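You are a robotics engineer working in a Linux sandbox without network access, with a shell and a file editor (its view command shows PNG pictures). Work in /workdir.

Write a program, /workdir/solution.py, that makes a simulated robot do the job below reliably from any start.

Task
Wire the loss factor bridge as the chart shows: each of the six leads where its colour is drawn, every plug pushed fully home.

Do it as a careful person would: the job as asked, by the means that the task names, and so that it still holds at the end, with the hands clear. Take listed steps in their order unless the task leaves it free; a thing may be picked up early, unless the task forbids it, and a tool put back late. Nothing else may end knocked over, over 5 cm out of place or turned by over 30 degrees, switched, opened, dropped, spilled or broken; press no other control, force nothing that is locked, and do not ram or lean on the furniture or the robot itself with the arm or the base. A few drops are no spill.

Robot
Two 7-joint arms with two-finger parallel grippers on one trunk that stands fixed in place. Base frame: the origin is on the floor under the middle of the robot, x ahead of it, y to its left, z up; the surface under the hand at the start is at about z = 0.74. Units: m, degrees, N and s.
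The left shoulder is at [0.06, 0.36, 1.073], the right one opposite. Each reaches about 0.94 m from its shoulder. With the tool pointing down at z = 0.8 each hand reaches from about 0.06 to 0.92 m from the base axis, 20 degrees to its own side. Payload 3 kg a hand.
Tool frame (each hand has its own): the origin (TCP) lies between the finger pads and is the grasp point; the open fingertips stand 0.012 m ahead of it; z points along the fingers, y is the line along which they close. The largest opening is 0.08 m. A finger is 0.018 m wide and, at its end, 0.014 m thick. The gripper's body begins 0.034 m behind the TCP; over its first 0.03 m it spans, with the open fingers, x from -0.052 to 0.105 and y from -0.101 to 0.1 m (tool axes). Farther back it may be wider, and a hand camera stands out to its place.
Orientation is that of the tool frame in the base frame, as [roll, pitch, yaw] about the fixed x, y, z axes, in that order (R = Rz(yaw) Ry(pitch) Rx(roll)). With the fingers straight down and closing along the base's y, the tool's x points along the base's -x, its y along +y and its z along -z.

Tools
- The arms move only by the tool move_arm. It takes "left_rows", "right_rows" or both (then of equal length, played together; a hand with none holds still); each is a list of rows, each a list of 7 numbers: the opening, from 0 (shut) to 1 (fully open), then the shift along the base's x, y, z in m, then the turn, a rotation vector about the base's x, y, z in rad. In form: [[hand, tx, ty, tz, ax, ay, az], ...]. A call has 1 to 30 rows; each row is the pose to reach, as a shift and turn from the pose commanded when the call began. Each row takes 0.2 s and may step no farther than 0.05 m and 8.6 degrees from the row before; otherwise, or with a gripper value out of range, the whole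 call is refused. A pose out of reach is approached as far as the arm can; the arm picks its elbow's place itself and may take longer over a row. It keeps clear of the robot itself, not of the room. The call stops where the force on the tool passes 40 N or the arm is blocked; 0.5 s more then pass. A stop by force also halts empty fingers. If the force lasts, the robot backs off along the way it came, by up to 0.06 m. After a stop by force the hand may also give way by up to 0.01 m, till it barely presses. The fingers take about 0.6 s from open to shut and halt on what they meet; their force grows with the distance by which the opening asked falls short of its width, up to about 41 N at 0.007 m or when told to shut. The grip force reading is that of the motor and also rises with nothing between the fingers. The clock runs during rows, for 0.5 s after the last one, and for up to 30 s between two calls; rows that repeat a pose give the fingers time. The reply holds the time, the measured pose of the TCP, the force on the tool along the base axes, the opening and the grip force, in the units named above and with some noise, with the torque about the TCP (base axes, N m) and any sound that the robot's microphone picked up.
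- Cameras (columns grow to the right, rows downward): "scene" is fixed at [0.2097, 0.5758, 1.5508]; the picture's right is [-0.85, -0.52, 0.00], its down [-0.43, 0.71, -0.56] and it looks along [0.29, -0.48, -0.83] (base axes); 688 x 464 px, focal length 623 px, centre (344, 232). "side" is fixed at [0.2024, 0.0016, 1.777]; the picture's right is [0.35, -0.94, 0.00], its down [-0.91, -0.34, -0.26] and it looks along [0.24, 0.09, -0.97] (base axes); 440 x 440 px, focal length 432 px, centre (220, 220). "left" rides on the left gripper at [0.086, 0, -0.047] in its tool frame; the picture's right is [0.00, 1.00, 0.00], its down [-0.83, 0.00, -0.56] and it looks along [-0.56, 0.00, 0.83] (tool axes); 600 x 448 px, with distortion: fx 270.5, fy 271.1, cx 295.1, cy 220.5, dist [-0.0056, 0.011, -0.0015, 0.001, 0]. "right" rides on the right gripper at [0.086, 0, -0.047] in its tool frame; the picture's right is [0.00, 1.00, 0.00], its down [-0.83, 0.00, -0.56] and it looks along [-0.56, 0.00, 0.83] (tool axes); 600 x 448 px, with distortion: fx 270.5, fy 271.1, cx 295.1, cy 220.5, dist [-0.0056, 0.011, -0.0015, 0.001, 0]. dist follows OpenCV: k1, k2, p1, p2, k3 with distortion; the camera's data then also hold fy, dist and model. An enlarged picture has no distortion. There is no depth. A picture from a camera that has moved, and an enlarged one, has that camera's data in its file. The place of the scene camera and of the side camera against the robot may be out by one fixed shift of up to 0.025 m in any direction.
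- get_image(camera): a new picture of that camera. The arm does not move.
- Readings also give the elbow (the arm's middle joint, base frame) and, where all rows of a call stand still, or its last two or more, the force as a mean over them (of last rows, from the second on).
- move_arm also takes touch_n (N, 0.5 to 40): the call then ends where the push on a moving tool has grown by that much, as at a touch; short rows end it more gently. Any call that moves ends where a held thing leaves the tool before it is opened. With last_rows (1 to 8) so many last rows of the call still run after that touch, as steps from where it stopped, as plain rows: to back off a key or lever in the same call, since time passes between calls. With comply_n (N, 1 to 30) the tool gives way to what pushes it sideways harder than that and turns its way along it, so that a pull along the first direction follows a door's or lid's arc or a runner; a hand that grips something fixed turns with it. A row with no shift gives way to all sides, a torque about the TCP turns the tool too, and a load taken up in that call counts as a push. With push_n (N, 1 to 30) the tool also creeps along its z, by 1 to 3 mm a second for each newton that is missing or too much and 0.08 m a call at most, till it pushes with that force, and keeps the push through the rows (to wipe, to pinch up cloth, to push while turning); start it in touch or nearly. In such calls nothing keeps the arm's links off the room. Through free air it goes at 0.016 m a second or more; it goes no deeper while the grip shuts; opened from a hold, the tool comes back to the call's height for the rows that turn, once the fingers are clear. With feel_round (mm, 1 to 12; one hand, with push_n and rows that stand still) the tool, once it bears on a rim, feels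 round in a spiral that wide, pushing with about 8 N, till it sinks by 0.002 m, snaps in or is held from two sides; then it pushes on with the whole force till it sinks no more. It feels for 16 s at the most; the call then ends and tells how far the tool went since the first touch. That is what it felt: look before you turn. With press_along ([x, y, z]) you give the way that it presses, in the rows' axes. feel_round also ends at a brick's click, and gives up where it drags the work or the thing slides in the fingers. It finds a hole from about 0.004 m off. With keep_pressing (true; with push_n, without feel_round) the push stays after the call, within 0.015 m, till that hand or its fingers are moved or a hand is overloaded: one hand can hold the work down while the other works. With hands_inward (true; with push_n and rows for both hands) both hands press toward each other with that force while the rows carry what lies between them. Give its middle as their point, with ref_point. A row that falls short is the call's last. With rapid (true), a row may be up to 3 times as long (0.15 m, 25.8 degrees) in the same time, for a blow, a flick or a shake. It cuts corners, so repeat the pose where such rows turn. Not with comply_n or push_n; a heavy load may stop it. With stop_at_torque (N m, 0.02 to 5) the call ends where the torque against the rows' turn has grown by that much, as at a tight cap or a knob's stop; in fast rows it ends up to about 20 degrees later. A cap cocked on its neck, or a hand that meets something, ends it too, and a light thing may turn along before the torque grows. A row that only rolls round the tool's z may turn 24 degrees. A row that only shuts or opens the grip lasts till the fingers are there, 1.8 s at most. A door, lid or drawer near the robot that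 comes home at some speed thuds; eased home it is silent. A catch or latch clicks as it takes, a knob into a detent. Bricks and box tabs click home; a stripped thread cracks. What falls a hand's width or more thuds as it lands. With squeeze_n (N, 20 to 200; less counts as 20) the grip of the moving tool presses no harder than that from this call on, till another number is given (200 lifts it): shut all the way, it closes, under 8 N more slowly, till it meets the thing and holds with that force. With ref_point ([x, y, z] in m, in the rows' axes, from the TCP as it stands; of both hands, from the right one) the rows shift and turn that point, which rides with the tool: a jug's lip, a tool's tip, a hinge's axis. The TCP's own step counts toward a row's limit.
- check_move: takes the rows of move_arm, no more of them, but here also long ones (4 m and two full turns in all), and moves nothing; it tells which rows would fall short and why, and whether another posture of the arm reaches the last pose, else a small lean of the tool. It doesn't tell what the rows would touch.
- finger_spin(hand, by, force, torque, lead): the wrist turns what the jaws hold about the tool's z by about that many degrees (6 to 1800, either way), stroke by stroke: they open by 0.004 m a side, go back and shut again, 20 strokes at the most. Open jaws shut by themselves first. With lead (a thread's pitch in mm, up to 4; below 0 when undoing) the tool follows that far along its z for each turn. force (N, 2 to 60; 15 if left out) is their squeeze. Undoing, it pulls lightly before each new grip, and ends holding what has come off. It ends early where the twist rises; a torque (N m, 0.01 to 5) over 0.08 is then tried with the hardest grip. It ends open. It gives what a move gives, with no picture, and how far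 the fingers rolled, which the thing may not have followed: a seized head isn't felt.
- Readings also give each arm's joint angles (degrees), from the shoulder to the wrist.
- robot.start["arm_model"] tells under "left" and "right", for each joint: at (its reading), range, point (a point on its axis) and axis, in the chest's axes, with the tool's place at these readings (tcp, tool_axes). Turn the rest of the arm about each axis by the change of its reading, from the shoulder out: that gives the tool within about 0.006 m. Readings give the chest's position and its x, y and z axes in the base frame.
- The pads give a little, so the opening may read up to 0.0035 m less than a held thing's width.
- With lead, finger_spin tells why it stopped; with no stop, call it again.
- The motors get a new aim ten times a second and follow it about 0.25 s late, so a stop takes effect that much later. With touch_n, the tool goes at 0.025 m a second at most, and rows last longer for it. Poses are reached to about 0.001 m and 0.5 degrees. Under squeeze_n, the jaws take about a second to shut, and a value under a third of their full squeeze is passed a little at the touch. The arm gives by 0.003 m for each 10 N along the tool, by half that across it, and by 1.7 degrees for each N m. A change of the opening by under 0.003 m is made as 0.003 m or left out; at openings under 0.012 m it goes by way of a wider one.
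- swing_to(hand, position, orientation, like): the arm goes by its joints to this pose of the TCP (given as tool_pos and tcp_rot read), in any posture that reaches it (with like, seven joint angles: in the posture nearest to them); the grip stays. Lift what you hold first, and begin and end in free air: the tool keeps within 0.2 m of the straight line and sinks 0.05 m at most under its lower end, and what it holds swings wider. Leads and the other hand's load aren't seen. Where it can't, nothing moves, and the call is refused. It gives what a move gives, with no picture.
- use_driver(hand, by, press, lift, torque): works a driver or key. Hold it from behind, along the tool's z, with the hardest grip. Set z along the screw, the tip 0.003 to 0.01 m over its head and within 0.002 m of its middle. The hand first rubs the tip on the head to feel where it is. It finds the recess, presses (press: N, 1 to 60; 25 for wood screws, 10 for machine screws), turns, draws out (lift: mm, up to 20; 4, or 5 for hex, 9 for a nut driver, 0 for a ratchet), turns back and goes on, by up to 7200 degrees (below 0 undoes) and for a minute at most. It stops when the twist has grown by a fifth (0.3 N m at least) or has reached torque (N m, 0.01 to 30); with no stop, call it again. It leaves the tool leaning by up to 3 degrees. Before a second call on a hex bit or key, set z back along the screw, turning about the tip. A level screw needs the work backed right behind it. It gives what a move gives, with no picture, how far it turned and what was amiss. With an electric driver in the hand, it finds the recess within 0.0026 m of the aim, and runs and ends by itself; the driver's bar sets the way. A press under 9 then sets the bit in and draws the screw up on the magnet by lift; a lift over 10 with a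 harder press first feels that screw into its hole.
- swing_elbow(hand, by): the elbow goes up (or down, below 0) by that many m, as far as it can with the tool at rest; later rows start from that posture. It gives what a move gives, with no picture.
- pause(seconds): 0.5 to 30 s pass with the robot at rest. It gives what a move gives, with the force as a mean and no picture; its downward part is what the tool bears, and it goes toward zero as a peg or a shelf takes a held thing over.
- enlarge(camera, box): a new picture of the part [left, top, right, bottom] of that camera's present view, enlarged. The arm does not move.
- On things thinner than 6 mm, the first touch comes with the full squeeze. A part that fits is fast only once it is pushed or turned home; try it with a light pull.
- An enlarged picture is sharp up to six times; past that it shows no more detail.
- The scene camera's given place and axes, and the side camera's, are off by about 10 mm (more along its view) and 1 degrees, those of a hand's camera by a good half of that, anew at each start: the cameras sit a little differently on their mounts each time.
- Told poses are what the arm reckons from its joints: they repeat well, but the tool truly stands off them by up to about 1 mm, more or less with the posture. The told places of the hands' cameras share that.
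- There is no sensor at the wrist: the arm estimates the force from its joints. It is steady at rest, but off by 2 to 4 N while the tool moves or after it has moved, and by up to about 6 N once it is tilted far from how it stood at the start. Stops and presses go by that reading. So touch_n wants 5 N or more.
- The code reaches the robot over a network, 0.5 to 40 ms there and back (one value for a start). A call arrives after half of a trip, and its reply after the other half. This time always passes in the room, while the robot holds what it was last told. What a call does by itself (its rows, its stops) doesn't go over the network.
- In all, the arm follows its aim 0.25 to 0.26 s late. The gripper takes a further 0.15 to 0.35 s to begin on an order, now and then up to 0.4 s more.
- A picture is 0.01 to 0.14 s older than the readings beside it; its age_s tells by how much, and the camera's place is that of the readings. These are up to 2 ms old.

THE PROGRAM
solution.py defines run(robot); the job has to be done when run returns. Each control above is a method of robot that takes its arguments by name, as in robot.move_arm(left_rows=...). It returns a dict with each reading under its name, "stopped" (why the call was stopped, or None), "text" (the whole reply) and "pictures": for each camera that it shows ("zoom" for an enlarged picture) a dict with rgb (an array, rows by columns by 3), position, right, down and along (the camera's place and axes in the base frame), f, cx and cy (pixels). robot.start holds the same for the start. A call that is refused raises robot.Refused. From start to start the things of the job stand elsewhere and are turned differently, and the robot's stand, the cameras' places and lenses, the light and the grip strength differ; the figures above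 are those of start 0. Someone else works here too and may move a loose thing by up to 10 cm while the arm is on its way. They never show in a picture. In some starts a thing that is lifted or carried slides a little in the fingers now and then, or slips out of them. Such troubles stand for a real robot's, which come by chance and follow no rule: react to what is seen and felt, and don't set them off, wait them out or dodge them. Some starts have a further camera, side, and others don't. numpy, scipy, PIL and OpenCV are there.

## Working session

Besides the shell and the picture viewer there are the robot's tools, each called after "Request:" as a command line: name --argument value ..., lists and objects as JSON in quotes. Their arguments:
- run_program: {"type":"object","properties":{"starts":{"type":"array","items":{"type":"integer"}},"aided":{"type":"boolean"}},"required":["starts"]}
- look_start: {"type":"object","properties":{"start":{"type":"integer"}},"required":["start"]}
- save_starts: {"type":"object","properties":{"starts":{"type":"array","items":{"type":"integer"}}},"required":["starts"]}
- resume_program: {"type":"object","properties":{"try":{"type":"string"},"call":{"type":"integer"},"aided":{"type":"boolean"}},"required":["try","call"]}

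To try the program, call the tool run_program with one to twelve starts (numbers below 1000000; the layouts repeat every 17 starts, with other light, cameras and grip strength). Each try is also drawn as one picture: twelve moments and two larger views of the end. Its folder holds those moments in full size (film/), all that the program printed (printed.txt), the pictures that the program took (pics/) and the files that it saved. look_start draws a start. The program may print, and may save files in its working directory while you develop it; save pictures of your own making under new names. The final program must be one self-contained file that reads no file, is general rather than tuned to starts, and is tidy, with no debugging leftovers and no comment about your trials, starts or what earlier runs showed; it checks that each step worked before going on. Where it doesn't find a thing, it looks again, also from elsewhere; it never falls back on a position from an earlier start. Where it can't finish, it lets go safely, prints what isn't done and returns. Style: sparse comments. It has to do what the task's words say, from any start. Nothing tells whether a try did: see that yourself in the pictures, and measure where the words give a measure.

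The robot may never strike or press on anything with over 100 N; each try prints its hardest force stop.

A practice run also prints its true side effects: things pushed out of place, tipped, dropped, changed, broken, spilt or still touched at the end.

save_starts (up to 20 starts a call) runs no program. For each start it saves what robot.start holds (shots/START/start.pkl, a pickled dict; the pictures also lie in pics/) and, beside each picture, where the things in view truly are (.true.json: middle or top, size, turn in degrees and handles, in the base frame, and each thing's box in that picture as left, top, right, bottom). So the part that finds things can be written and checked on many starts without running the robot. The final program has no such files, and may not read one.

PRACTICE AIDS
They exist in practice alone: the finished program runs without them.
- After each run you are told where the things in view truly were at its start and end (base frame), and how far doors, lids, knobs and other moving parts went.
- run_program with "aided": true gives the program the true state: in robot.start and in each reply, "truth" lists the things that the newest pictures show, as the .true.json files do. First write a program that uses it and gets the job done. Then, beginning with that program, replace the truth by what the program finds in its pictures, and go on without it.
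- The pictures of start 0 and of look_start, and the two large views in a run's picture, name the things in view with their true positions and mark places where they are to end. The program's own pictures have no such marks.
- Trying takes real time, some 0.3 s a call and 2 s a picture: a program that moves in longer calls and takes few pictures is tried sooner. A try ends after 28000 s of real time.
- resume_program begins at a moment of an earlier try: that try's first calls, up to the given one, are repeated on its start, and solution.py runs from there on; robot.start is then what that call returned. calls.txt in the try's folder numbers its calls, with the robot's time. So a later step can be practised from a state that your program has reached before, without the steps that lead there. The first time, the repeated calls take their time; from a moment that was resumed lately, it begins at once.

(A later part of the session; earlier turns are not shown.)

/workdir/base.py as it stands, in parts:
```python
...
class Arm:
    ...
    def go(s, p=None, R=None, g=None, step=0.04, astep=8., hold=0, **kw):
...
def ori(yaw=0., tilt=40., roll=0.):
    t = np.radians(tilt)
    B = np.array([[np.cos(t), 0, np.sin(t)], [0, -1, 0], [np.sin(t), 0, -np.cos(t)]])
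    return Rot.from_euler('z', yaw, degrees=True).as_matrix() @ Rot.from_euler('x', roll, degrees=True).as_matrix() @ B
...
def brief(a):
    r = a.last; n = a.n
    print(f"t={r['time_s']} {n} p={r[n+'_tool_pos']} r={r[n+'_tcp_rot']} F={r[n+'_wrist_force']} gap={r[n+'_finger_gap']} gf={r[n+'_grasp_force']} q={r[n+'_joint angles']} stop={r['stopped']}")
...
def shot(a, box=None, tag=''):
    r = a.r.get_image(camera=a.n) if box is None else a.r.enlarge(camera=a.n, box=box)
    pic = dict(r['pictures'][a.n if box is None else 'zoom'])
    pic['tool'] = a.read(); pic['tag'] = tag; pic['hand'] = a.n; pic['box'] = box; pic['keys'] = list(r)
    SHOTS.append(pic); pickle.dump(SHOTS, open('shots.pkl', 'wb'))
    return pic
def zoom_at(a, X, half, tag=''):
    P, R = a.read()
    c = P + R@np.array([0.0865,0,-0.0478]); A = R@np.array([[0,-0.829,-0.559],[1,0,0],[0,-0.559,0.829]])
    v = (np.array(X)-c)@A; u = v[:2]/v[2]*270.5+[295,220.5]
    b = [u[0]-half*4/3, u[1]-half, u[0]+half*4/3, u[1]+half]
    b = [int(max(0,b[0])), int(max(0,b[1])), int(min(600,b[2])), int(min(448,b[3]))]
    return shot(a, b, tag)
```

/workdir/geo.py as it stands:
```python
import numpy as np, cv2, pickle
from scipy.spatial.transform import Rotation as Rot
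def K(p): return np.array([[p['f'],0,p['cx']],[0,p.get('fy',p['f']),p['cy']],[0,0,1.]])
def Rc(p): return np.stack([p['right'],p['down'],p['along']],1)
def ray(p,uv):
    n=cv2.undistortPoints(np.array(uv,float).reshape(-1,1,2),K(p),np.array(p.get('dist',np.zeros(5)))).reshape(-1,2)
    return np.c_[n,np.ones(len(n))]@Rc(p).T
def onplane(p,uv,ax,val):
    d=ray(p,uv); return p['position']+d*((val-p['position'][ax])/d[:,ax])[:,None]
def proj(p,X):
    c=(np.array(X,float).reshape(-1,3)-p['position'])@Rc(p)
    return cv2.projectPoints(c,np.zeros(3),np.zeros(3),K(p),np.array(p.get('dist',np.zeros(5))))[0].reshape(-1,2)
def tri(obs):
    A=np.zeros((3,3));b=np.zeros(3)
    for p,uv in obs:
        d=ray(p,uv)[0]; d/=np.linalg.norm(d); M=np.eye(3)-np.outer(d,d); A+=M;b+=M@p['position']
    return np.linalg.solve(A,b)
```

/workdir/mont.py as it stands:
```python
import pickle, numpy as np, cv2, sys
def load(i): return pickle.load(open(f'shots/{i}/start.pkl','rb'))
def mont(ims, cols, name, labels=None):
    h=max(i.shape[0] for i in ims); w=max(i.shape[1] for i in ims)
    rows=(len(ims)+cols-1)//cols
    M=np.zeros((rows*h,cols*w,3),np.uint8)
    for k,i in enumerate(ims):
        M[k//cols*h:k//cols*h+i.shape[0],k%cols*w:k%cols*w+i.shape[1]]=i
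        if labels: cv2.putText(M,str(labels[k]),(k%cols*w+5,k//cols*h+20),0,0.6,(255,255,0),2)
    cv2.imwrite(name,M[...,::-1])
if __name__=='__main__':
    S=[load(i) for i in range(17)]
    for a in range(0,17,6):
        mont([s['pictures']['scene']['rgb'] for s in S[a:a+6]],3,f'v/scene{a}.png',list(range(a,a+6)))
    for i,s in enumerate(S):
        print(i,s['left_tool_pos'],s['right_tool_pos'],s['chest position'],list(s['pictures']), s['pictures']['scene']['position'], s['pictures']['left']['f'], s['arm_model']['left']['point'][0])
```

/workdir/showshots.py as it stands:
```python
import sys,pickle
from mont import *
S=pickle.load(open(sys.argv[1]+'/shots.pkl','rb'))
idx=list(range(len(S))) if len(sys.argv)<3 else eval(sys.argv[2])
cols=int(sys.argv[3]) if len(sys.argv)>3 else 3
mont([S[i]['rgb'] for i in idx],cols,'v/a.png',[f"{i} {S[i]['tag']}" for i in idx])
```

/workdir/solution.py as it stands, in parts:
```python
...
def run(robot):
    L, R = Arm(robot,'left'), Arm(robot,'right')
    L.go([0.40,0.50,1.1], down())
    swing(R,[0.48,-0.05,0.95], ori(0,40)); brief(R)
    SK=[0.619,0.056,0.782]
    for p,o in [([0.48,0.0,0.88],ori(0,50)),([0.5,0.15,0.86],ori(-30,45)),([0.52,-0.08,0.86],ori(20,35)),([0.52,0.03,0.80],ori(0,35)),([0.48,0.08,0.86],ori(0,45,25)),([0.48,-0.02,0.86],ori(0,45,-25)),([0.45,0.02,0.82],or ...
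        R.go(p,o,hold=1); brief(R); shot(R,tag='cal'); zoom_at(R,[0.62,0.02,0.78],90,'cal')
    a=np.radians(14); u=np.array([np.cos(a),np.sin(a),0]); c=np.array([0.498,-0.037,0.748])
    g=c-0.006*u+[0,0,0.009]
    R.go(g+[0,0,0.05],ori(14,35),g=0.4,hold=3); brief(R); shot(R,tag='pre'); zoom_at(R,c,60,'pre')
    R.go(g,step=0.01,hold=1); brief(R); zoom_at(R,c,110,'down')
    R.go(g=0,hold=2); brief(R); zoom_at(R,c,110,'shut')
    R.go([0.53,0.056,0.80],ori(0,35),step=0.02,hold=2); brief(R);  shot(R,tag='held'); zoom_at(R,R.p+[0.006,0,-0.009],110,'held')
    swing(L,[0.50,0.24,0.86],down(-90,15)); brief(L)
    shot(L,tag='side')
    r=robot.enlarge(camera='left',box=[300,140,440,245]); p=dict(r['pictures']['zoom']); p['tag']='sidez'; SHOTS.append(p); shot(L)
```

Request:
run_program --starts '[0]'

```text
start 0: the program crashed; ended at 17 s after 23 calls; force stops 0; side effects: none; picture: runs/004_start0/film.png
truly, at the start (base frame, m): yellow test lead middle [0.393, 0.399, 0.743]; yellow test plug middle [0.536, 0.4, 0.748], turned -103.0 degrees; yellow test plug middle [0.521, 0.336, 0.748], turned -103.0 degrees; red test lead middle [0.433, 0.141, 0.743]; red test plug middle [0.549, 0.226, 0.748], turned -67.0 degrees; red test plug middle [0.575, 0.165, 0.748], turned -67.0 degrees; black test lead middle [0.371, 0.09, 0.744]; black test plug middle [0.512, 0.118, 0.748], turned -92.0 degrees; black test plug middle [0.51, 0.052, 0.748], turned -92.0 degrees; green test lead middle [0.371, -0.104, 0.743]; green test plug middle [0.498, -0.037, 0.748], turned -76.0 degrees; green test plug middle [0.514, -0.101, 0.748], turned -76.0 degrees; red test lead middle [0.407, -0.256, 0.743]; red test plug middle [0.523, -0.173, 0.748],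 turned -68.0 degrees; red test plug middle [0.548, -0.234, 0.748], turned -68.0 degrees; blue test lead middle [0.477, -0.404, 0.743]
truly, at the end (base frame, m): yellow test lead middle [0.393, 0.399, 0.743]; yellow test plug middle [0.536, 0.4, 0.748], turned -103.0 degrees; yellow test plug middle [0.521, 0.336, 0.748], turned -103.0 degrees; red test lead middle [0.433, 0.141, 0.743]; red test plug middle [0.549, 0.226, 0.748], turned -67.0 degrees; red test plug middle [0.575, 0.165, 0.748], turned -67.0 degrees; black test lead middle [0.371, 0.09, 0.744]; black test plug middle [0.512, 0.118, 0.748], turned -92.0 degrees; black test plug middle [0.51, 0.052, 0.748], turned -92.0 degrees; green test lead middle [0.371, -0.104, 0.743]; green test plug middle [0.498, -0.037, 0.748], turned -76.0 degrees; green test plug middle [0.514, -0.101, 0.748], turned -76.0 degrees; red test lead middle [0.407, -0.256, 0.743]; red test plug middle [0.523, -0.173, 0.748], turned -68.0 degrees; red test plug middle [0.548, -0.234, 0.748], turned -68.0 degrees; blue test lead middle [0.477, -0.404, 0.743]
t=4.9 right p=[0.4796, -0.0499, 0.9494] r=[179.7, -40.0, 0.4] F=[-0.4, 1.9, -0.9] gap=0.08 gf=0.0 q=[20.3, 1.5, 16.0, 141.7, -83.5, 22.9, -68.2] stop=None
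t=6.2 right p=[0.4796, 0.0004, 0.8801] r=[180.0, -50.1, -0.2] F=[-1.3, 0.1, -1.5] gap=0.08 gf=0.0 q=[26.5, 16.6, 19.0, 134.3, -106.2, 38.7, -41.1] stop=None
t=7.8 right p=[0.4996, 0.1505, 0.86] r=[-180.0, -45.1, -29.9] F=[-1.1, 0.9, -2.8] gap=0.08 gf=0.0 q=[39.7, 42.6, 23.5, 95.4, -69.9, 68.2, -49.8] stop=None
t=10.0 right p=[0.5203, -0.0801, 0.8598] r=[-179.8, -35.1, 19.8] F=[0.3, 2.7, -0.7] gap=0.08 gf=0.1 q=[9.7, 19.9, 15.1, 129.7, -123.4, 7.6, -55.9] stop=None
t=11.6 right p=[0.519, 0.0301, 0.7997] r=[-179.8, -34.8, -0.1] F=[-0.9, 2.9, -0.2] gap=0.08 gf=0.0 q=[23.1, 33.9, 17.9, 119.1, -95.0, 29.2, -56.8] stop=None
t=13.2 right p=[0.4801, 0.0801, 0.8608] r=[-146.4, -39.7, -23.0] F=[-3.0, 1.5, -0.3] gap=0.08 gf=0.0 q=[22.9, 26.4, 24.0, 124.0, -127.7, 29.9, -8.8] stop=None
t=15.4 right p=[0.4793, -0.02, 0.8604] r=[146.8, -40.0, 22.9] F=[-1.8, 1.0, -2.0] gap=0.08 gf=0.1 q=[30.4, 21.0, 19.1, 131.0, -86.5, 52.8, -71.3] stop=None
t=17.2 right p=[0.4499, 0.0195, 0.8196] r=[-179.9, -19.9, -0.1] F=[-2.1, 1.0, -2.8] gap=0.08 gf=0.1 q=[18.8, 25.7, 23.2, 130.2, -67.9, 23.9, -78.5] stop=None
Traceback (most recent call last):
  File "solution.py", line 66, in run
    R.go(p,o,hold=1); brief(R); shot(R,tag='cal'); zoom_at(R,[0.62,0.02,0.78],90,'cal')
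                                                   ~~~~~~~^^^^^^^^^^^^^^^^^^^^^^^^^^^^^
  File "solution.py", line 59, in zoom_at
    return shot(a, b, tag)
  File "solution.py", line 48, in shot
    r = a.r.get_image(camera=a.n) if box is None else a.r.enlarge(camera=a.n, box=box)
                                                      ~~~~~~~~~~~^^^^^^^^^^^^^^^^^^^^^
Refused: -102 is not a number from 0 to 448
```

```bash
cd /workdir; sed -i 's/,(\[0.45,0.02,0.82\],ori(0,20))//' solution.py; cat > last.sh <<'E'
#!/bin/bash
ls -d /workdir/runs/* | tail -${1:-1}
E
chmod +x last.sh
```

```text
(no output)
```

Request:
run_program --starts '[0]'

```text
start 0: the program ran to its end; ended at 26 s after 34 calls; force stops 0; side effects: lf green3 lead a is still touched; picture: runs/005_start0/film.png
truly, at the start (base frame, m): yellow test lead middle [0.393, 0.399, 0.743]; yellow test plug middle [0.536, 0.4, 0.748], turned -103.0 degrees; yellow test plug middle [0.521, 0.336, 0.748], turned -103.0 degrees; red test lead middle [0.433, 0.141, 0.743]; red test plug middle [0.549, 0.226, 0.748], turned -67.0 degrees; red test plug middle [0.575, 0.165, 0.748], turned -67.0 degrees; black test lead middle [0.371, 0.09, 0.744]; black test plug middle [0.512, 0.118, 0.748], turned -92.0 degrees; black test plug middle [0.51, 0.052, 0.748], turned -92.0 degrees; green test lead middle [0.371, -0.104, 0.743]; green test plug middle [0.498, -0.037, 0.748], turned -76.0 degrees; green test plug middle [0.514, -0.101, 0.748], turned -76.0 degrees; red test lead middle [0.407, -0.256, 0.743]; red test plug middle [0.523, -0.173, 0.748], turned -68.0 degrees; red test plug middle [0.548, -0.234, 0.748], turned -68.0 degrees; blue test lead middle [0.477, -0.404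, 0.743]
truly, at the end (base frame, m): yellow test lead middle [0.393, 0.399, 0.743]; yellow test plug middle [0.536, 0.4, 0.748], turned -103.0 degrees; yellow test plug middle [0.521, 0.336, 0.748], turned -103.0 degrees; red test lead middle [0.433, 0.141, 0.743]; red test plug middle [0.549, 0.226, 0.748], turned -67.0 degrees; red test plug middle [0.575, 0.165, 0.748], turned -67.0 degrees; black test lead middle [0.371, 0.09, 0.744]; black test plug middle [0.512, 0.118, 0.748], turned -92.0 degrees; black test plug middle [0.51, 0.052, 0.748], turned -92.0 degrees; green test lead middle [0.392, -0.011, 0.754]; green test plug middle [0.535, 0.056, 0.791], turned -90.0 degrees; green test plug middle [0.516, -0.104, 0.748], turned -99.0 degrees; red test lead middle [0.407, -0.256, 0.743]; red test plug middle [0.523, -0.173, 0.748], turned -68.0 degrees; red test plug middle [0.548, -0.234, 0.748], turned -68.0 degrees; blue test lead middle [0.477, -0.404, 0.743]
t=4.9 right p=[0.4792, -0.05, 0.9497] r=[-180.0, -40.0, 0.1] F=[-0.3, 1.7, -0.7] gap=0.08 gf=0.0 q=[20.3, 1.4, 16.0, 141.8, -83.7, 22.8, -67.8] stop=None
t=6.2 right p=[0.4797, 0.0004, 0.8803] r=[-179.7, -50.1, -0.3] F=[-0.7, 0.2, -1.5] gap=0.08 gf=0.1 q=[26.5, 16.5, 19.0, 134.3, -106.5, 38.4, -40.9] stop=None
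t=7.8 right p=[0.4996, 0.1502, 0.8603] r=[179.9, -44.9, -29.8] F=[-1.7, 1.0, -2.6] gap=0.08 gf=0.1 q=[39.5, 42.5, 23.6, 95.5, -69.8, 68.1, -49.9] stop=None
t=9.9 right p=[0.5199, -0.0805, 0.8598] r=[-179.7, -34.9, 19.8] F=[0.0, 2.5, -0.8] gap=0.08 gf=0.1 q=[9.7, 20.0, 15.1, 129.7, -123.3, 7.4, -56.1] stop=None
t=11.6 right p=[0.52, 0.0302, 0.7997] r=[180.0, -35.0, -0.1] F=[-1.1, 3.1, -0.3] gap=0.08 gf=0.0 q=[23.2, 33.9, 17.9, 119.0, -94.8, 29.6, -56.9] stop=None
t=13.1 right p=[0.4799, 0.0804, 0.8604] r=[-146.4, -39.6, -23.0] F=[-2.8, 1.5, -0.1] gap=0.08 gf=0.0 q=[22.9, 26.5, 24.1, 124.0, -127.8, 29.8, -8.7] stop=None
t=15.3 right p=[0.4797, -0.02, 0.8601] r=[146.9, -39.9, 22.9] F=[-2.4, 0.5, -1.6] gap=0.08 gf=0.0 q=[30.3, 21.1, 19.2, 131.0, -86.5, 52.8, -71.3] stop=None
t=17.3 right p=[0.4921, -0.0383, 0.8072] r=[179.7, -35.2, 14.0] F=[-2.7, 1.2, -0.6] gap=0.0324 gf=0.1 q=[17.2, 26.4, 16.0, 129.3, -119.9, 18.7, -48.2] stop=None
t=19.3 right p=[0.4923, -0.0383, 0.7572] r=[-179.7, -35.1, 13.7] F=[0.5, 2.0, -0.1] gap=0.0324 gf=0.1 q=[16.4, 34.5, 17.2, 125.7, -128.2, 22.3, -41.2] stop=None
t=20.9 right p=[0.4922, -0.0383, 0.7572] r=[-179.7, -35.1, 13.7] F=[0.5, 2.1, -0.1] gap=0.0146 gf=41.0 q=[16.4, 34.5, 17.2, 125.8, -128.2, 22.3, -41.2] stop=None
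t=23.1 right p=[0.5298, 0.0558, 0.8002] r=[180.0, -34.9, 0.1] F=[-2.9, -0.1, -2.0] gap=0.0146 gf=41.3 q=[23.1, 37.0, 20.1, 114.6, -91.8, 31.6, -60.6] stop=None
t=25.8 left p=[0.4999, 0.2404, 0.8599] r=[179.8, 15.1, 89.9] F=[-0.2, 2.6, -2.9] gap=0.08 gf=0.0 q=[-43.7, 13.1, 54.6, 148.0, 11.1, 21.8, -90.3] stop=None
```

```bash
cd /workdir; python3 showshots.py runs/005_start0 "[1,7,13,14,15,16,17,18,19]"
```

```text
(no output)
```

View /workdir/v/a.png

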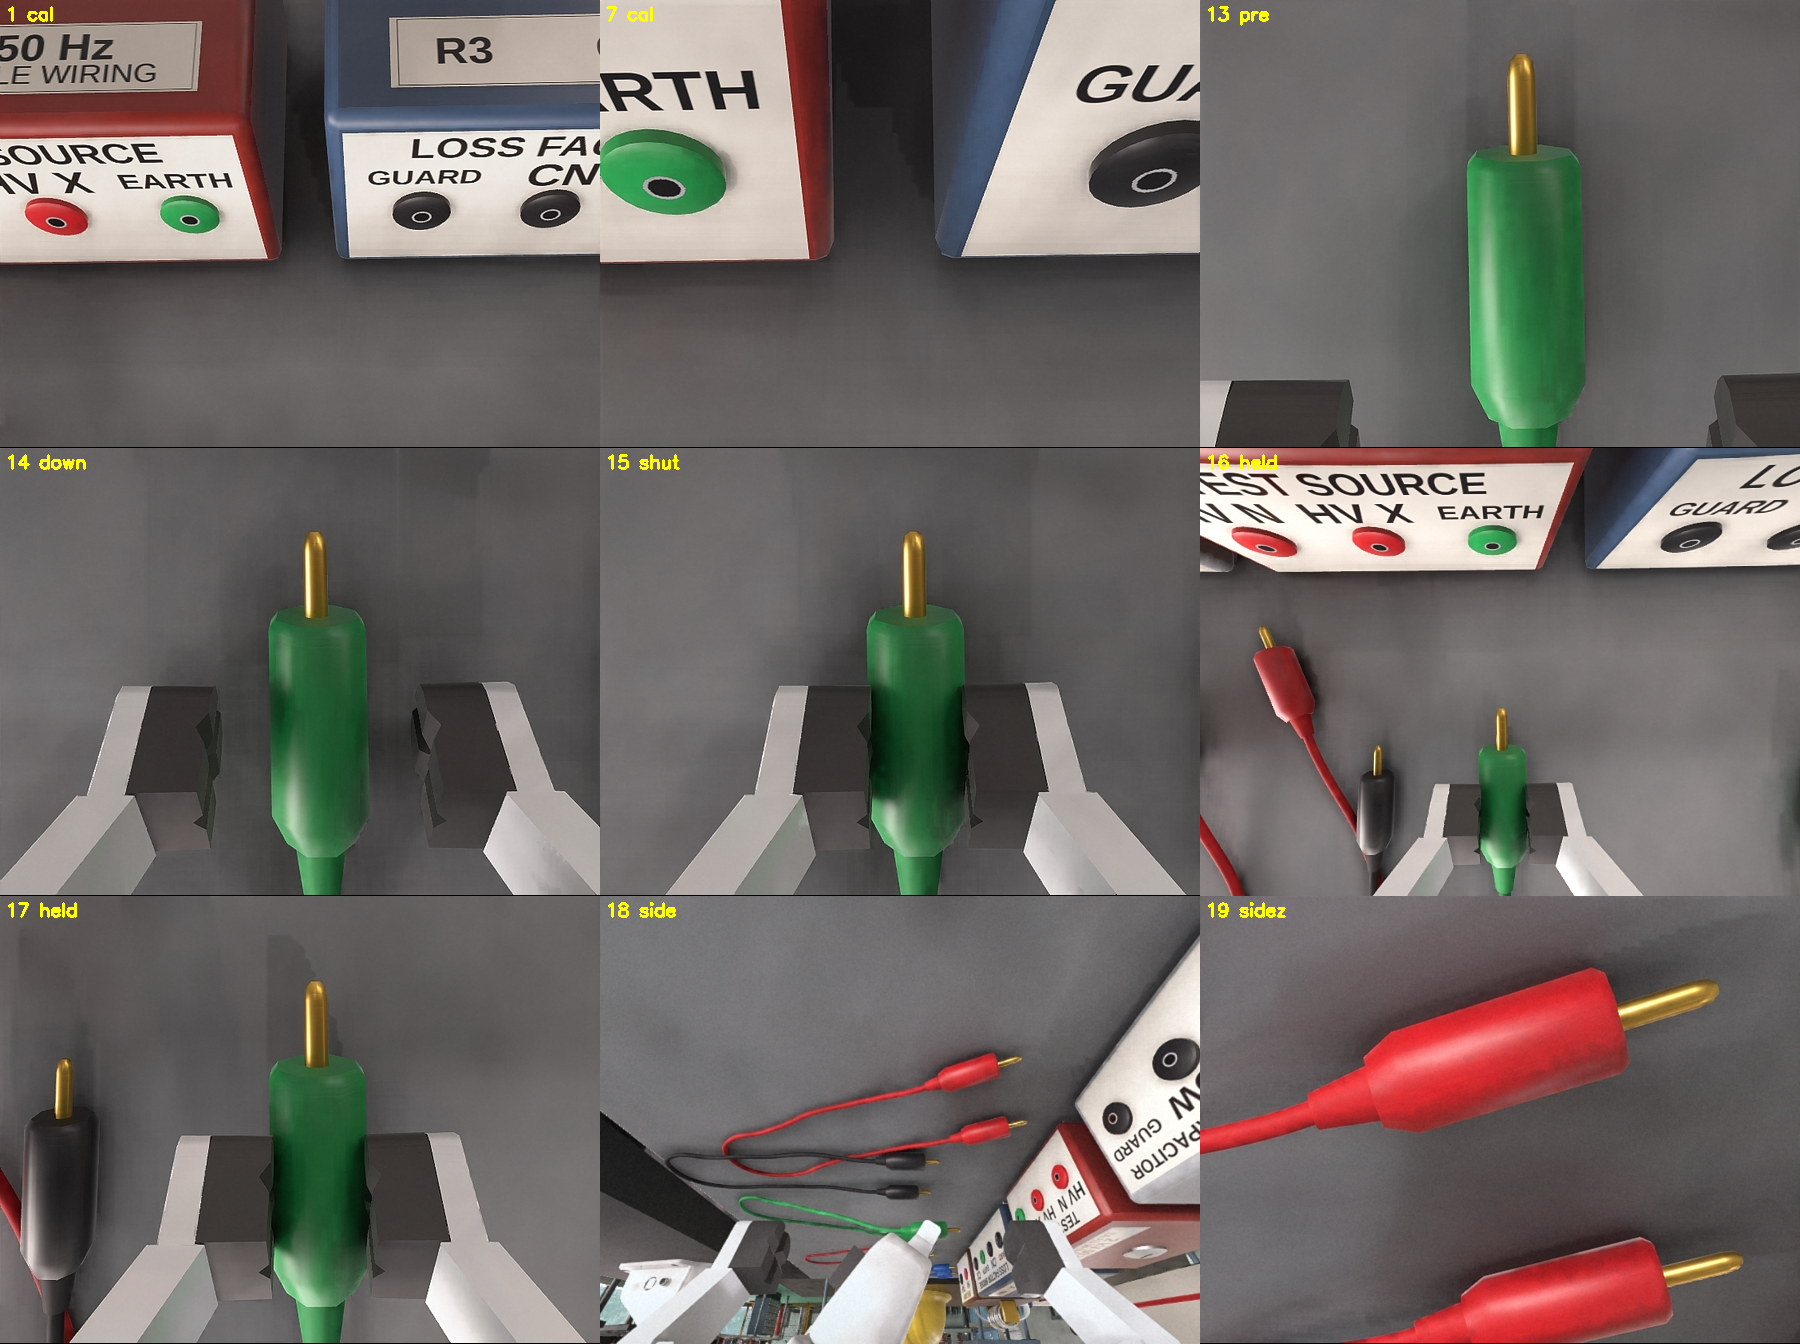

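```bash
cd /workdir; cat > t1.py <<'E'
from geo import *
from mont import mont
from scipy.optimize import least_squares
np.set_printoptions(precision=4,suppress=True,linewidth=160)
S=pickle.load(open('runs/005_start0/shots.pkl','rb'))
X=np.array([[0.6175,0.1424,0.782],[0.6182,0.0998,0.782],[0.6189,0.0562,0.782],[0.622,-0.0204,0.782],[0.622,-0.0631,0.782],[0.622,-0.105,0.782]])
def patch(p,c,res=0.0001,n=120):
    g=np.arange(-n,n+1)*res
    A,B=np.meshgrid(g,g)
    P=c+A[...,None]*[0,-1,0]+B[...,None]*[0,0,-1]
    uv=proj(p,P).reshape(2*n+1,2*n+1,2).astype(np.float32)-0.5
    return cv2.remap(p['rgb'],uv[...,0],uv[...,1],cv2.INTER_CUBIC)
g=np.arange(-45,46)*0.1; r=np.hypot(*np.meshgrid(g,g))
T=(np.exp(-((r-2.8)/0.4)**2)-0.5*(r<2.3)).astype(np.float32)
obs=[];ims=[]
for i in list(range(12))+[16]:
    p=S[i]
    for j,c in enumerate(X):
        uv=proj(p,c)[0]
        if not(30<uv[0]<570 and 20<uv[1]<420): continue
        im=patch(p,c); m=cv2.matchTemplate(im.min(2).astype(np.float32),T,cv2.TM_CCOEFF_NORMED)
        _,s,_,l=cv2.minMaxLoc(m)
        q=c+(l[0]-75)*1e-4*np.array([0,-1,0])+(l[1]-75)*1e-4*np.array([0,0,-1])
        if s>0.45: obs.append((i,j,proj(p,q)[0]))
        im=im.copy(); cv2.circle(im,(l[0]+45,l[1]+45),3,(255,255,0),-1); ims.append((im,f'{i} {j} {s:.2f}'))
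mont([a for a,b in ims[:24]],8,'v/a.png',[b for a,b in ims])
def cam(p,x):
    R=Rc(p)@Rot.from_rotvec(x[:3]).as_matrix()
    return dict(p,position=p['position']+Rc(p)@x[3:6],right=R[:,0],down=R[:,1],along=R[:,2])
def res(x):
    return np.concatenate([(proj(cam(S[i],x),x[6+3*j:9+3*j])[0]-uv)/S[i]['f']*np.linalg.norm(X[j]-S[i]['position'])*1000 for i,j,uv in obs])
r=least_squares(res,np.r_[np.zeros(6),X.ravel()],loss='soft_l1',f_scale=0.2)
print(np.degrees(r.x[:3]),r.x[3:6]); print(r.x[6:].reshape(-1,3)); print(np.linalg.norm(np.diff(r.x[6:].reshape(-1,3),axis=0),axis=1))
e=res(r.x).reshape(-1,2); print(len(e),e.std(0))
for (i,j,uv),d in zip(obs,e): print(i,j,d.round(2),end='; ')
np.save('cal0.npy',r.x)
E
python3 t1.py
```

```text
[ 0.5661 -0.413   1.1322] [-0.0044 -0.0028  0.0056]
[[ 0.6259  0.1489  0.7806]
 [ 0.626   0.1052  0.7798]
 [ 0.6259  0.0612  0.7792]
 [ 0.6252 -0.0147  0.7789]
 [ 0.6252 -0.0567  0.7783]
 [ 0.6251 -0.099   0.7777]]
[0.0436 0.044  0.0759 0.0421 0.0423]
43 [0.3392 0.3355]
0 0 [-0.1   0.29]; 0 1 [0.07 0.22]; 0 2 [0.16 0.22]; 0 3 [-0.03  0.29]; 0 4 [-0.12  0.29]; 0 5 [-0.07  0.39]; 1 1 [0.12 0.28]; 1 2 [0.3  0.28]; 1 3 [0.07 0.29]; 1 4 [-0.07  0.41]; 2 0 [-0.09 -0.19]; 2 1 [-0.13 -0.26]; 2 2 [ 0.02 -0.34]; 2 3 [ 0.29 -0.51]; 2 4 [-0.01 -0.27]; 3 1 [-0.14 -0.32]; 3 2 [ 0.03 -0.41]; 3 3 [ 0.34 -0.6 ]; 3 4 [ 0.06 -0.38]; 4 2 [0.72 0.24]; 4 3 [0.41 0.37]; 4 4 [0.27 0.21]; 4 5 [0.05 0.  ]; 5 3 [0.34 0.42]; 6 1 [-0.45  0.05]; 6 2 [-0.01  0.05]; 6 3 [-0.14 -0.09]; 6 4 [-0.78  0.02]; 7 2 [ 0.08 -0.03]; 7 3 [-0.01 -0.1 ]; 8 0 [ 0.17 -0.03]; 8 1 [0.14 0.05]; 8 2 [-0.03  0.16]; 8 3 [-1.12  0.58]; 9 2 [-0.03  0.16]; 9 3 [-1.05  0.54]; 10 2 [-0.54 -0.66]; 10 3 [ 0.04 -0.51]; 10 4 [ 0.05 -0.18]; 10 5 [ 0.08 -0.25]; 11 2 [-0.37 -0.6 ]; 11 3 [ 0.01 -0.44]; 16 3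 [ 0.05 -0.38]; 
```

View /workdir/v/a.png

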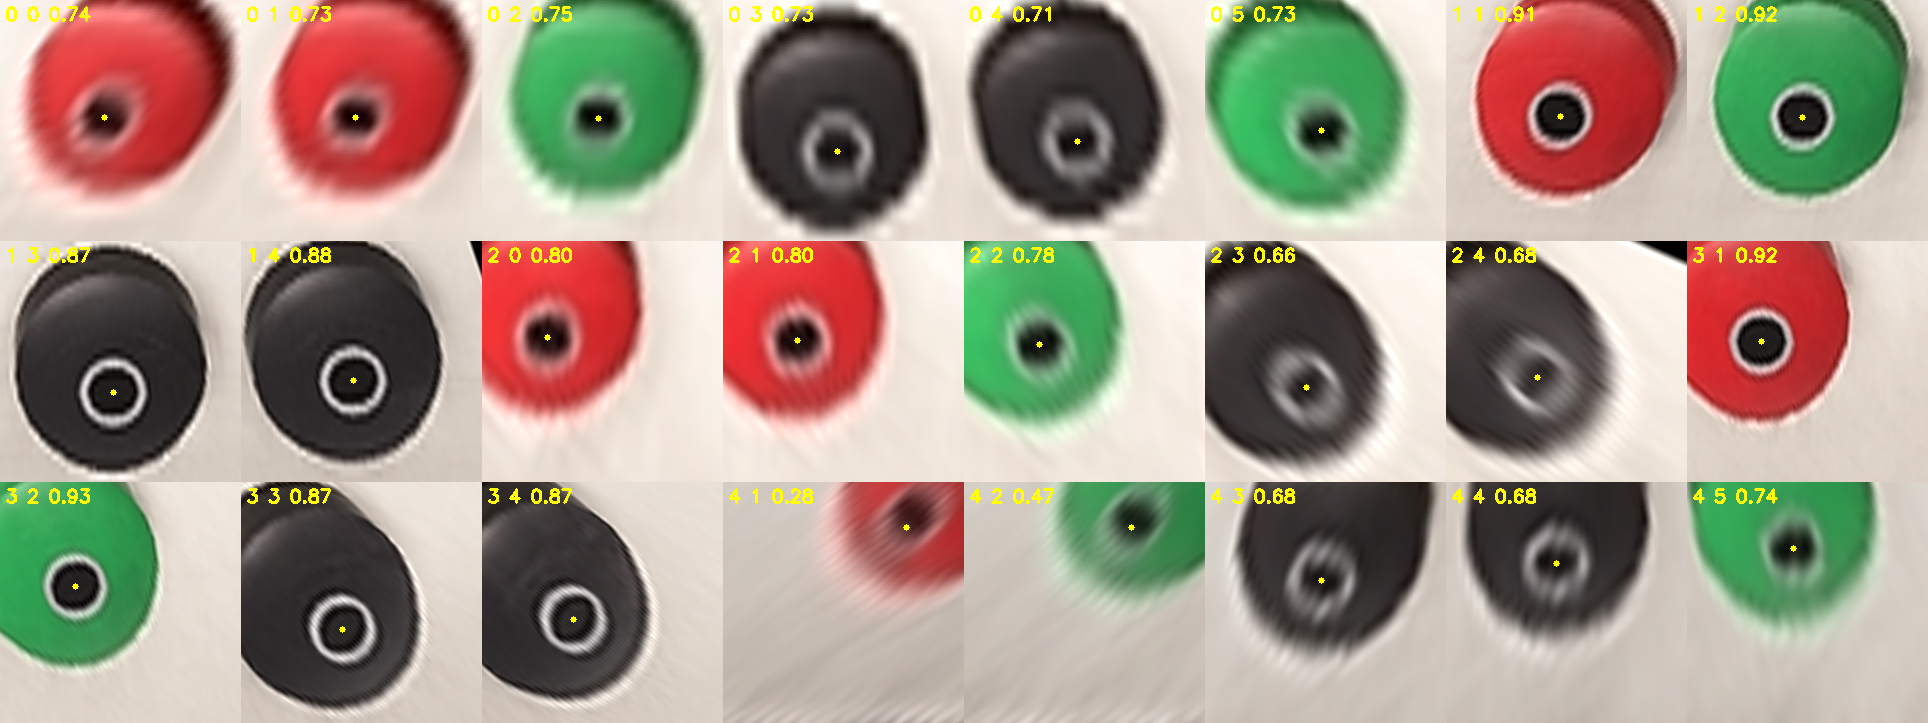

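```bash
cd /workdir; sed -n 24,31p runs/005_start0/calls.txt; cat base.py > solution.py; cat >> solution.py <<'E'
def run(robot):
    R = Arm(robot,'right'); R.g=0.; R.R=ori(0,35); R.p=np.array([0.53,0.056,0.80])
    y0,z0=0.0589,0.7892
    for dy,dz in [(0.005,0),(0.003,0),(0.002,0),(-0.003,0),(-0.002,0),(0,0.003),(0,0.002),(0,-0.003),(0,-0.002),(0.001,0.001),(0,0)]:
        R.go([0.578,y0+dy,z0+dz],ori(0,35),step=0.01,hold=1)
        F0=np.array(R.last['right_wrist_force'])
        r=R.go([0.598,y0+dy,z0+dz],step=0.001,touch_n=6)
        print(dy,dz,r['right_tool_pos'],r['right_tcp_rot'],(np.array(r['right_wrist_force'])-F0).round(1),r['stopped'],r.get('sound'))
        zoom_at(R,R.p+[0.02,0,-0.009],110,f'{dy} {dz}')
    print(r['text'])
    for k in range(6):
        r=R.go(R.p+[0.003,0,0],step=0.001,hold=2); brief(R); print([l for l in r['text'].split('\n') if not l.startswith(('left','right','chest','time'))])
        if r['stopped'] or abs(r['right_wrist_force'][0])>28: break
    zoom_at(R,R.p+[0.02,0,-0.009],110,'home')
    R.go(g=0.3,hold=4); brief(R)
    zoom_at(R,R.p+[0.02,0,-0.009],110,'open')
    R.go(R.p+[-0.01,0,0.04],step=0.01); shot(R)
E
```

```text
24 19.3 s move_arm
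25 19.3 s enlarge
26 20.9 s move_arm
27 20.9 s enlarge
28 23.1 s move_arm
29 23.1 s get_image
30 23.1 s enlarge
31 25.8 s swing_to
```

Request:
resume_program --try "runs/005_start0" --call 28

```text
start 0: the program ran to its end; ended at 98 s after 44 calls; force stops 0; side effects: none; picture: runs/006_start0/film.png
truly, at the start (base frame, m): yellow test lead middle [0.393, 0.399, 0.743]; yellow test plug middle [0.536, 0.4, 0.748], turned -103.0 degrees; yellow test plug middle [0.521, 0.336, 0.748], turned -103.0 degrees; red test lead middle [0.433, 0.141, 0.743]; red test plug middle [0.549, 0.226, 0.748], turned -67.0 degrees; red test plug middle [0.575, 0.165, 0.748], turned -67.0 degrees; black test lead middle [0.371, 0.09, 0.744]; black test plug middle [0.512, 0.118, 0.748], turned -92.0 degrees; black test plug middle [0.51, 0.052, 0.748], turned -92.0 degrees; green test lead middle [0.371, -0.104, 0.743]; green test plug middle [0.498, -0.037, 0.748], turned -76.0 degrees; green test plug middle [0.514, -0.101, 0.748], turned -76.0 degrees; red test lead middle [0.407, -0.256, 0.743]; red test plug middle [0.523, -0.173, 0.748], turned -68.0 degrees; red test plug middle [0.548, -0.234, 0.748], turned -68.0 degrees; blue test lead middle [0.477, -0.404, 0.743]
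truly, at the end (base frame, m): yellow test lead middle [0.393, 0.399, 0.743]; yellow test plug middle [0.536, 0.4, 0.748], turned -103.0 degrees; yellow test plug middle [0.521, 0.336, 0.748], turned -103.0 degrees; red test lead middle [0.433, 0.141, 0.743]; red test plug middle [0.549, 0.226, 0.748], turned -67.0 degrees; red test plug middle [0.575, 0.165, 0.748], turned -67.0 degrees; black test lead middle [0.371, 0.09, 0.744]; black test plug middle [0.512, 0.118, 0.748], turned -92.0 degrees; black test plug middle [0.51, 0.052, 0.748], turned -92.0 degrees; green test lead middle [0.442, 0.026, 0.752]; green test plug middle [0.611, 0.059, 0.78], turned -90.0 degrees; green test plug middle [0.517, -0.106, 0.748], turned -121.0 degrees; red test lead middle [0.407, -0.256, 0.743]; red test plug middle [0.523, -0.173, 0.748], turned -68.0 degrees; red test plug middle [0.548, -0.234, 0.748], turned -68.0 degrees; blue test lead middle [0.477, -0.404, 0.743]
nded pose now lies on the row's line, as far along as the tool got None
stopped stopped in row 18 (right hand): the force on the tool changed by as much as was asked; the commanded pose now lies on the row's line, as far along as the tool got
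0.001 0.001 [0.5932, 0.0589, 0.7893] [-179.9, -34.6, 0.1] [ 0.2 -0.4 -0.2] stopped in row 18 (right hand): the force on the tool changed by as much as was asked; the commanded pose now lies on the row's line, as far along as the tool got None
0 0 [0.5953, 0.059, 0.7889] [-180.0, -35.1, -0.3] [-2.2 -3.4 -0.4] None None
time_s: 83.2
left_tool_pos: [0.4004, 0.5002, 1.1003]
left_tcp_rot: [180.0, 0.0, 180.0]
left_wrist_force: [1.9, 1.6, -0.8]
left_torque: [-0.25, 0.27, -0.07]
left_finger_gap: 0.08
left_grasp_force: 0.1
left_joint angles: [-6.6, -34.5, -13.9, 146.5, -8.5, 67.5, -14.9]
left_elbow: [-0.0549, 0.3669, 1.379]
right_tool_pos: [0.5953, 0.059, 0.7889]
right_tcp_rot: [-180.0, -35.1, -0.3]
right_wrist_force: [-4.1, -0.2, -1.9]
right_torque: [0.06, 0.23, -0.14]
right_finger_gap: 0.0146
right_grasp_force: 40.9
right_joint angles: [22.9, 44.0, 17.0, 103.7, -88.0, 29.6, -68.5]
right_elbow: [0.305, -0.2301, 1.245]
right joints allow a turn about the tool's z of: [190.0, -140.0]
chest position: [-0.0001, 0.0, 1.073]
chest axes: [[1.0, 0.0, 0.0001], [0.0, 1.0, 0.0], [-0.0001, 0.0, 1.0]]
t=85.0 right p=[0.5984, 0.0593, 0.7889] r=[-180.0, -35.0, -0.3] F=[-5.5, -1.4, -2.7] gap=0.0146 gf=40.9 q=[22.8, 44.3, 17.0, 103.2, -87.6, 29.6, -69.1] stop=None
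[]
t=86.7 right p=[0.5996, 0.0595, 0.7893] r=[179.9, -34.9, -0.5] F=[-10.9, -4.5, -2.3] gap=0.0146 gf=41.3 q=[22.8, 44.5, 17.0, 102.9, -87.2, 29.7, -69.5] stop=None
[]
t=88.4 right p=[0.6009, 0.0591, 0.7893] r=[-179.9, -34.8, -0.3] F=[-14.3, -6.0, -2.1] gap=0.0146 gf=40.5 q=[22.6, 44.6, 17.0, 102.7, -87.1, 29.4, -69.9] stop=None
[]
t=90.2 right p=[0.6033, 0.0592, 0.7892] r=[180.0, -34.8, -0.3] F=[-15.7, -7.1, -1.2] gap=0.0146 gf=40.5 q=[22.5, 44.9, 17.1, 102.3, -86.7, 29.5, -70.5] stop=None
[]
t=91.9 right p=[0.6054, 0.0593, 0.7892] r=[179.9, -34.8, -0.1] F=[-18.2, -8.0, 0.0] gap=0.0146 gf=41.0 q=[22.4, 45.0, 17.0, 102.0, -86.6, 29.4, -70.9] stop=None
['heard: snap']
t=93.6 right p=[0.6054, 0.0592, 0.7893] r=[179.9, -34.6, 0.0] F=[-25.2, -9.8, 1.2] gap=0.0146 gf=41.2 q=[22.3, 45.1, 17.1, 101.9, -86.5, 29.3, -71.2] stop=None
[]
t=96.4 right p=[0.6054, 0.0591, 0.7893] r=[179.9, -34.6, 0.0] F=[-0.1, 0.2, -1.8] gap=0.0246 gf=0.1 q=[22.4, 44.9, 17.0, 102.1, -86.5, 29.2, -71.1] stop=None
```

```bash
cd /workdir; grep -v '^stopped' runs/006_start0/printed.txt | head -11 | cut -c1-110; python3 showshots.py runs/006_start0 "[0,1,2,5,6,7,11,12,13]"
```

```text
0.005 0 [0.5913, 0.0644, 0.7891] [180.0, -34.9, 0.1] [ 2.3 -0.3 -0.8] stopped in row 19 (right hand): the forc
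0.003 0 [0.5914, 0.0613, 0.7891] [180.0, -34.9, 0.1] [-1.6  1.4 -0.6] stopped in row 18 (right hand): the forc
0.002 0 [0.5918, 0.0606, 0.7894] [-179.9, -34.9, -0.4] [-0.5  1.   0.5] stopped in row 18 (right hand): the fo
-0.003 0 [0.5917, 0.057, 0.789] [179.9, -35.2, 0.1] [-3.2  1.7  0.3] stopped in row 18 (right hand): the force
-0.002 0 [0.5919, 0.0572, 0.7896] [179.9, -35.1, 0.1] [-2.6  0.5 -1.1] stopped in row 18 (right hand): the for
0 0.003 [0.5914, 0.0584, 0.7914] [179.8, -34.8, 0.3] [0.9 2.1 0. ] stopped in row 19 (right hand): the force o
0 0.002 [0.5923, 0.0592, 0.7906] [-179.7, -34.8, -0.4] [ 0.1 -0.5  0. ] stopped in row 20 (right hand): the fo
0 -0.003 [0.5945, 0.0585, 0.7888] [179.9, -35.3, 0.3] [1.8 1.  2. ] stopped in row 20 (right hand): the force 
0 -0.002 [0.591, 0.0586, 0.786] [179.9, -35.3, -0.2] [-3.5  0.4 -1.1] stopped in row 18 (right hand): the forc
0.001 0.001 [0.5932, 0.0589, 0.7893] [-179.9, -34.6, 0.1] [ 0.2 -0.4 -0.2] stopped in row 18 (right hand): the
0 0 [0.5953, 0.059, 0.7889] [-180.0, -35.1, -0.3] [-2.2 -3.4 -0.4] None None
```

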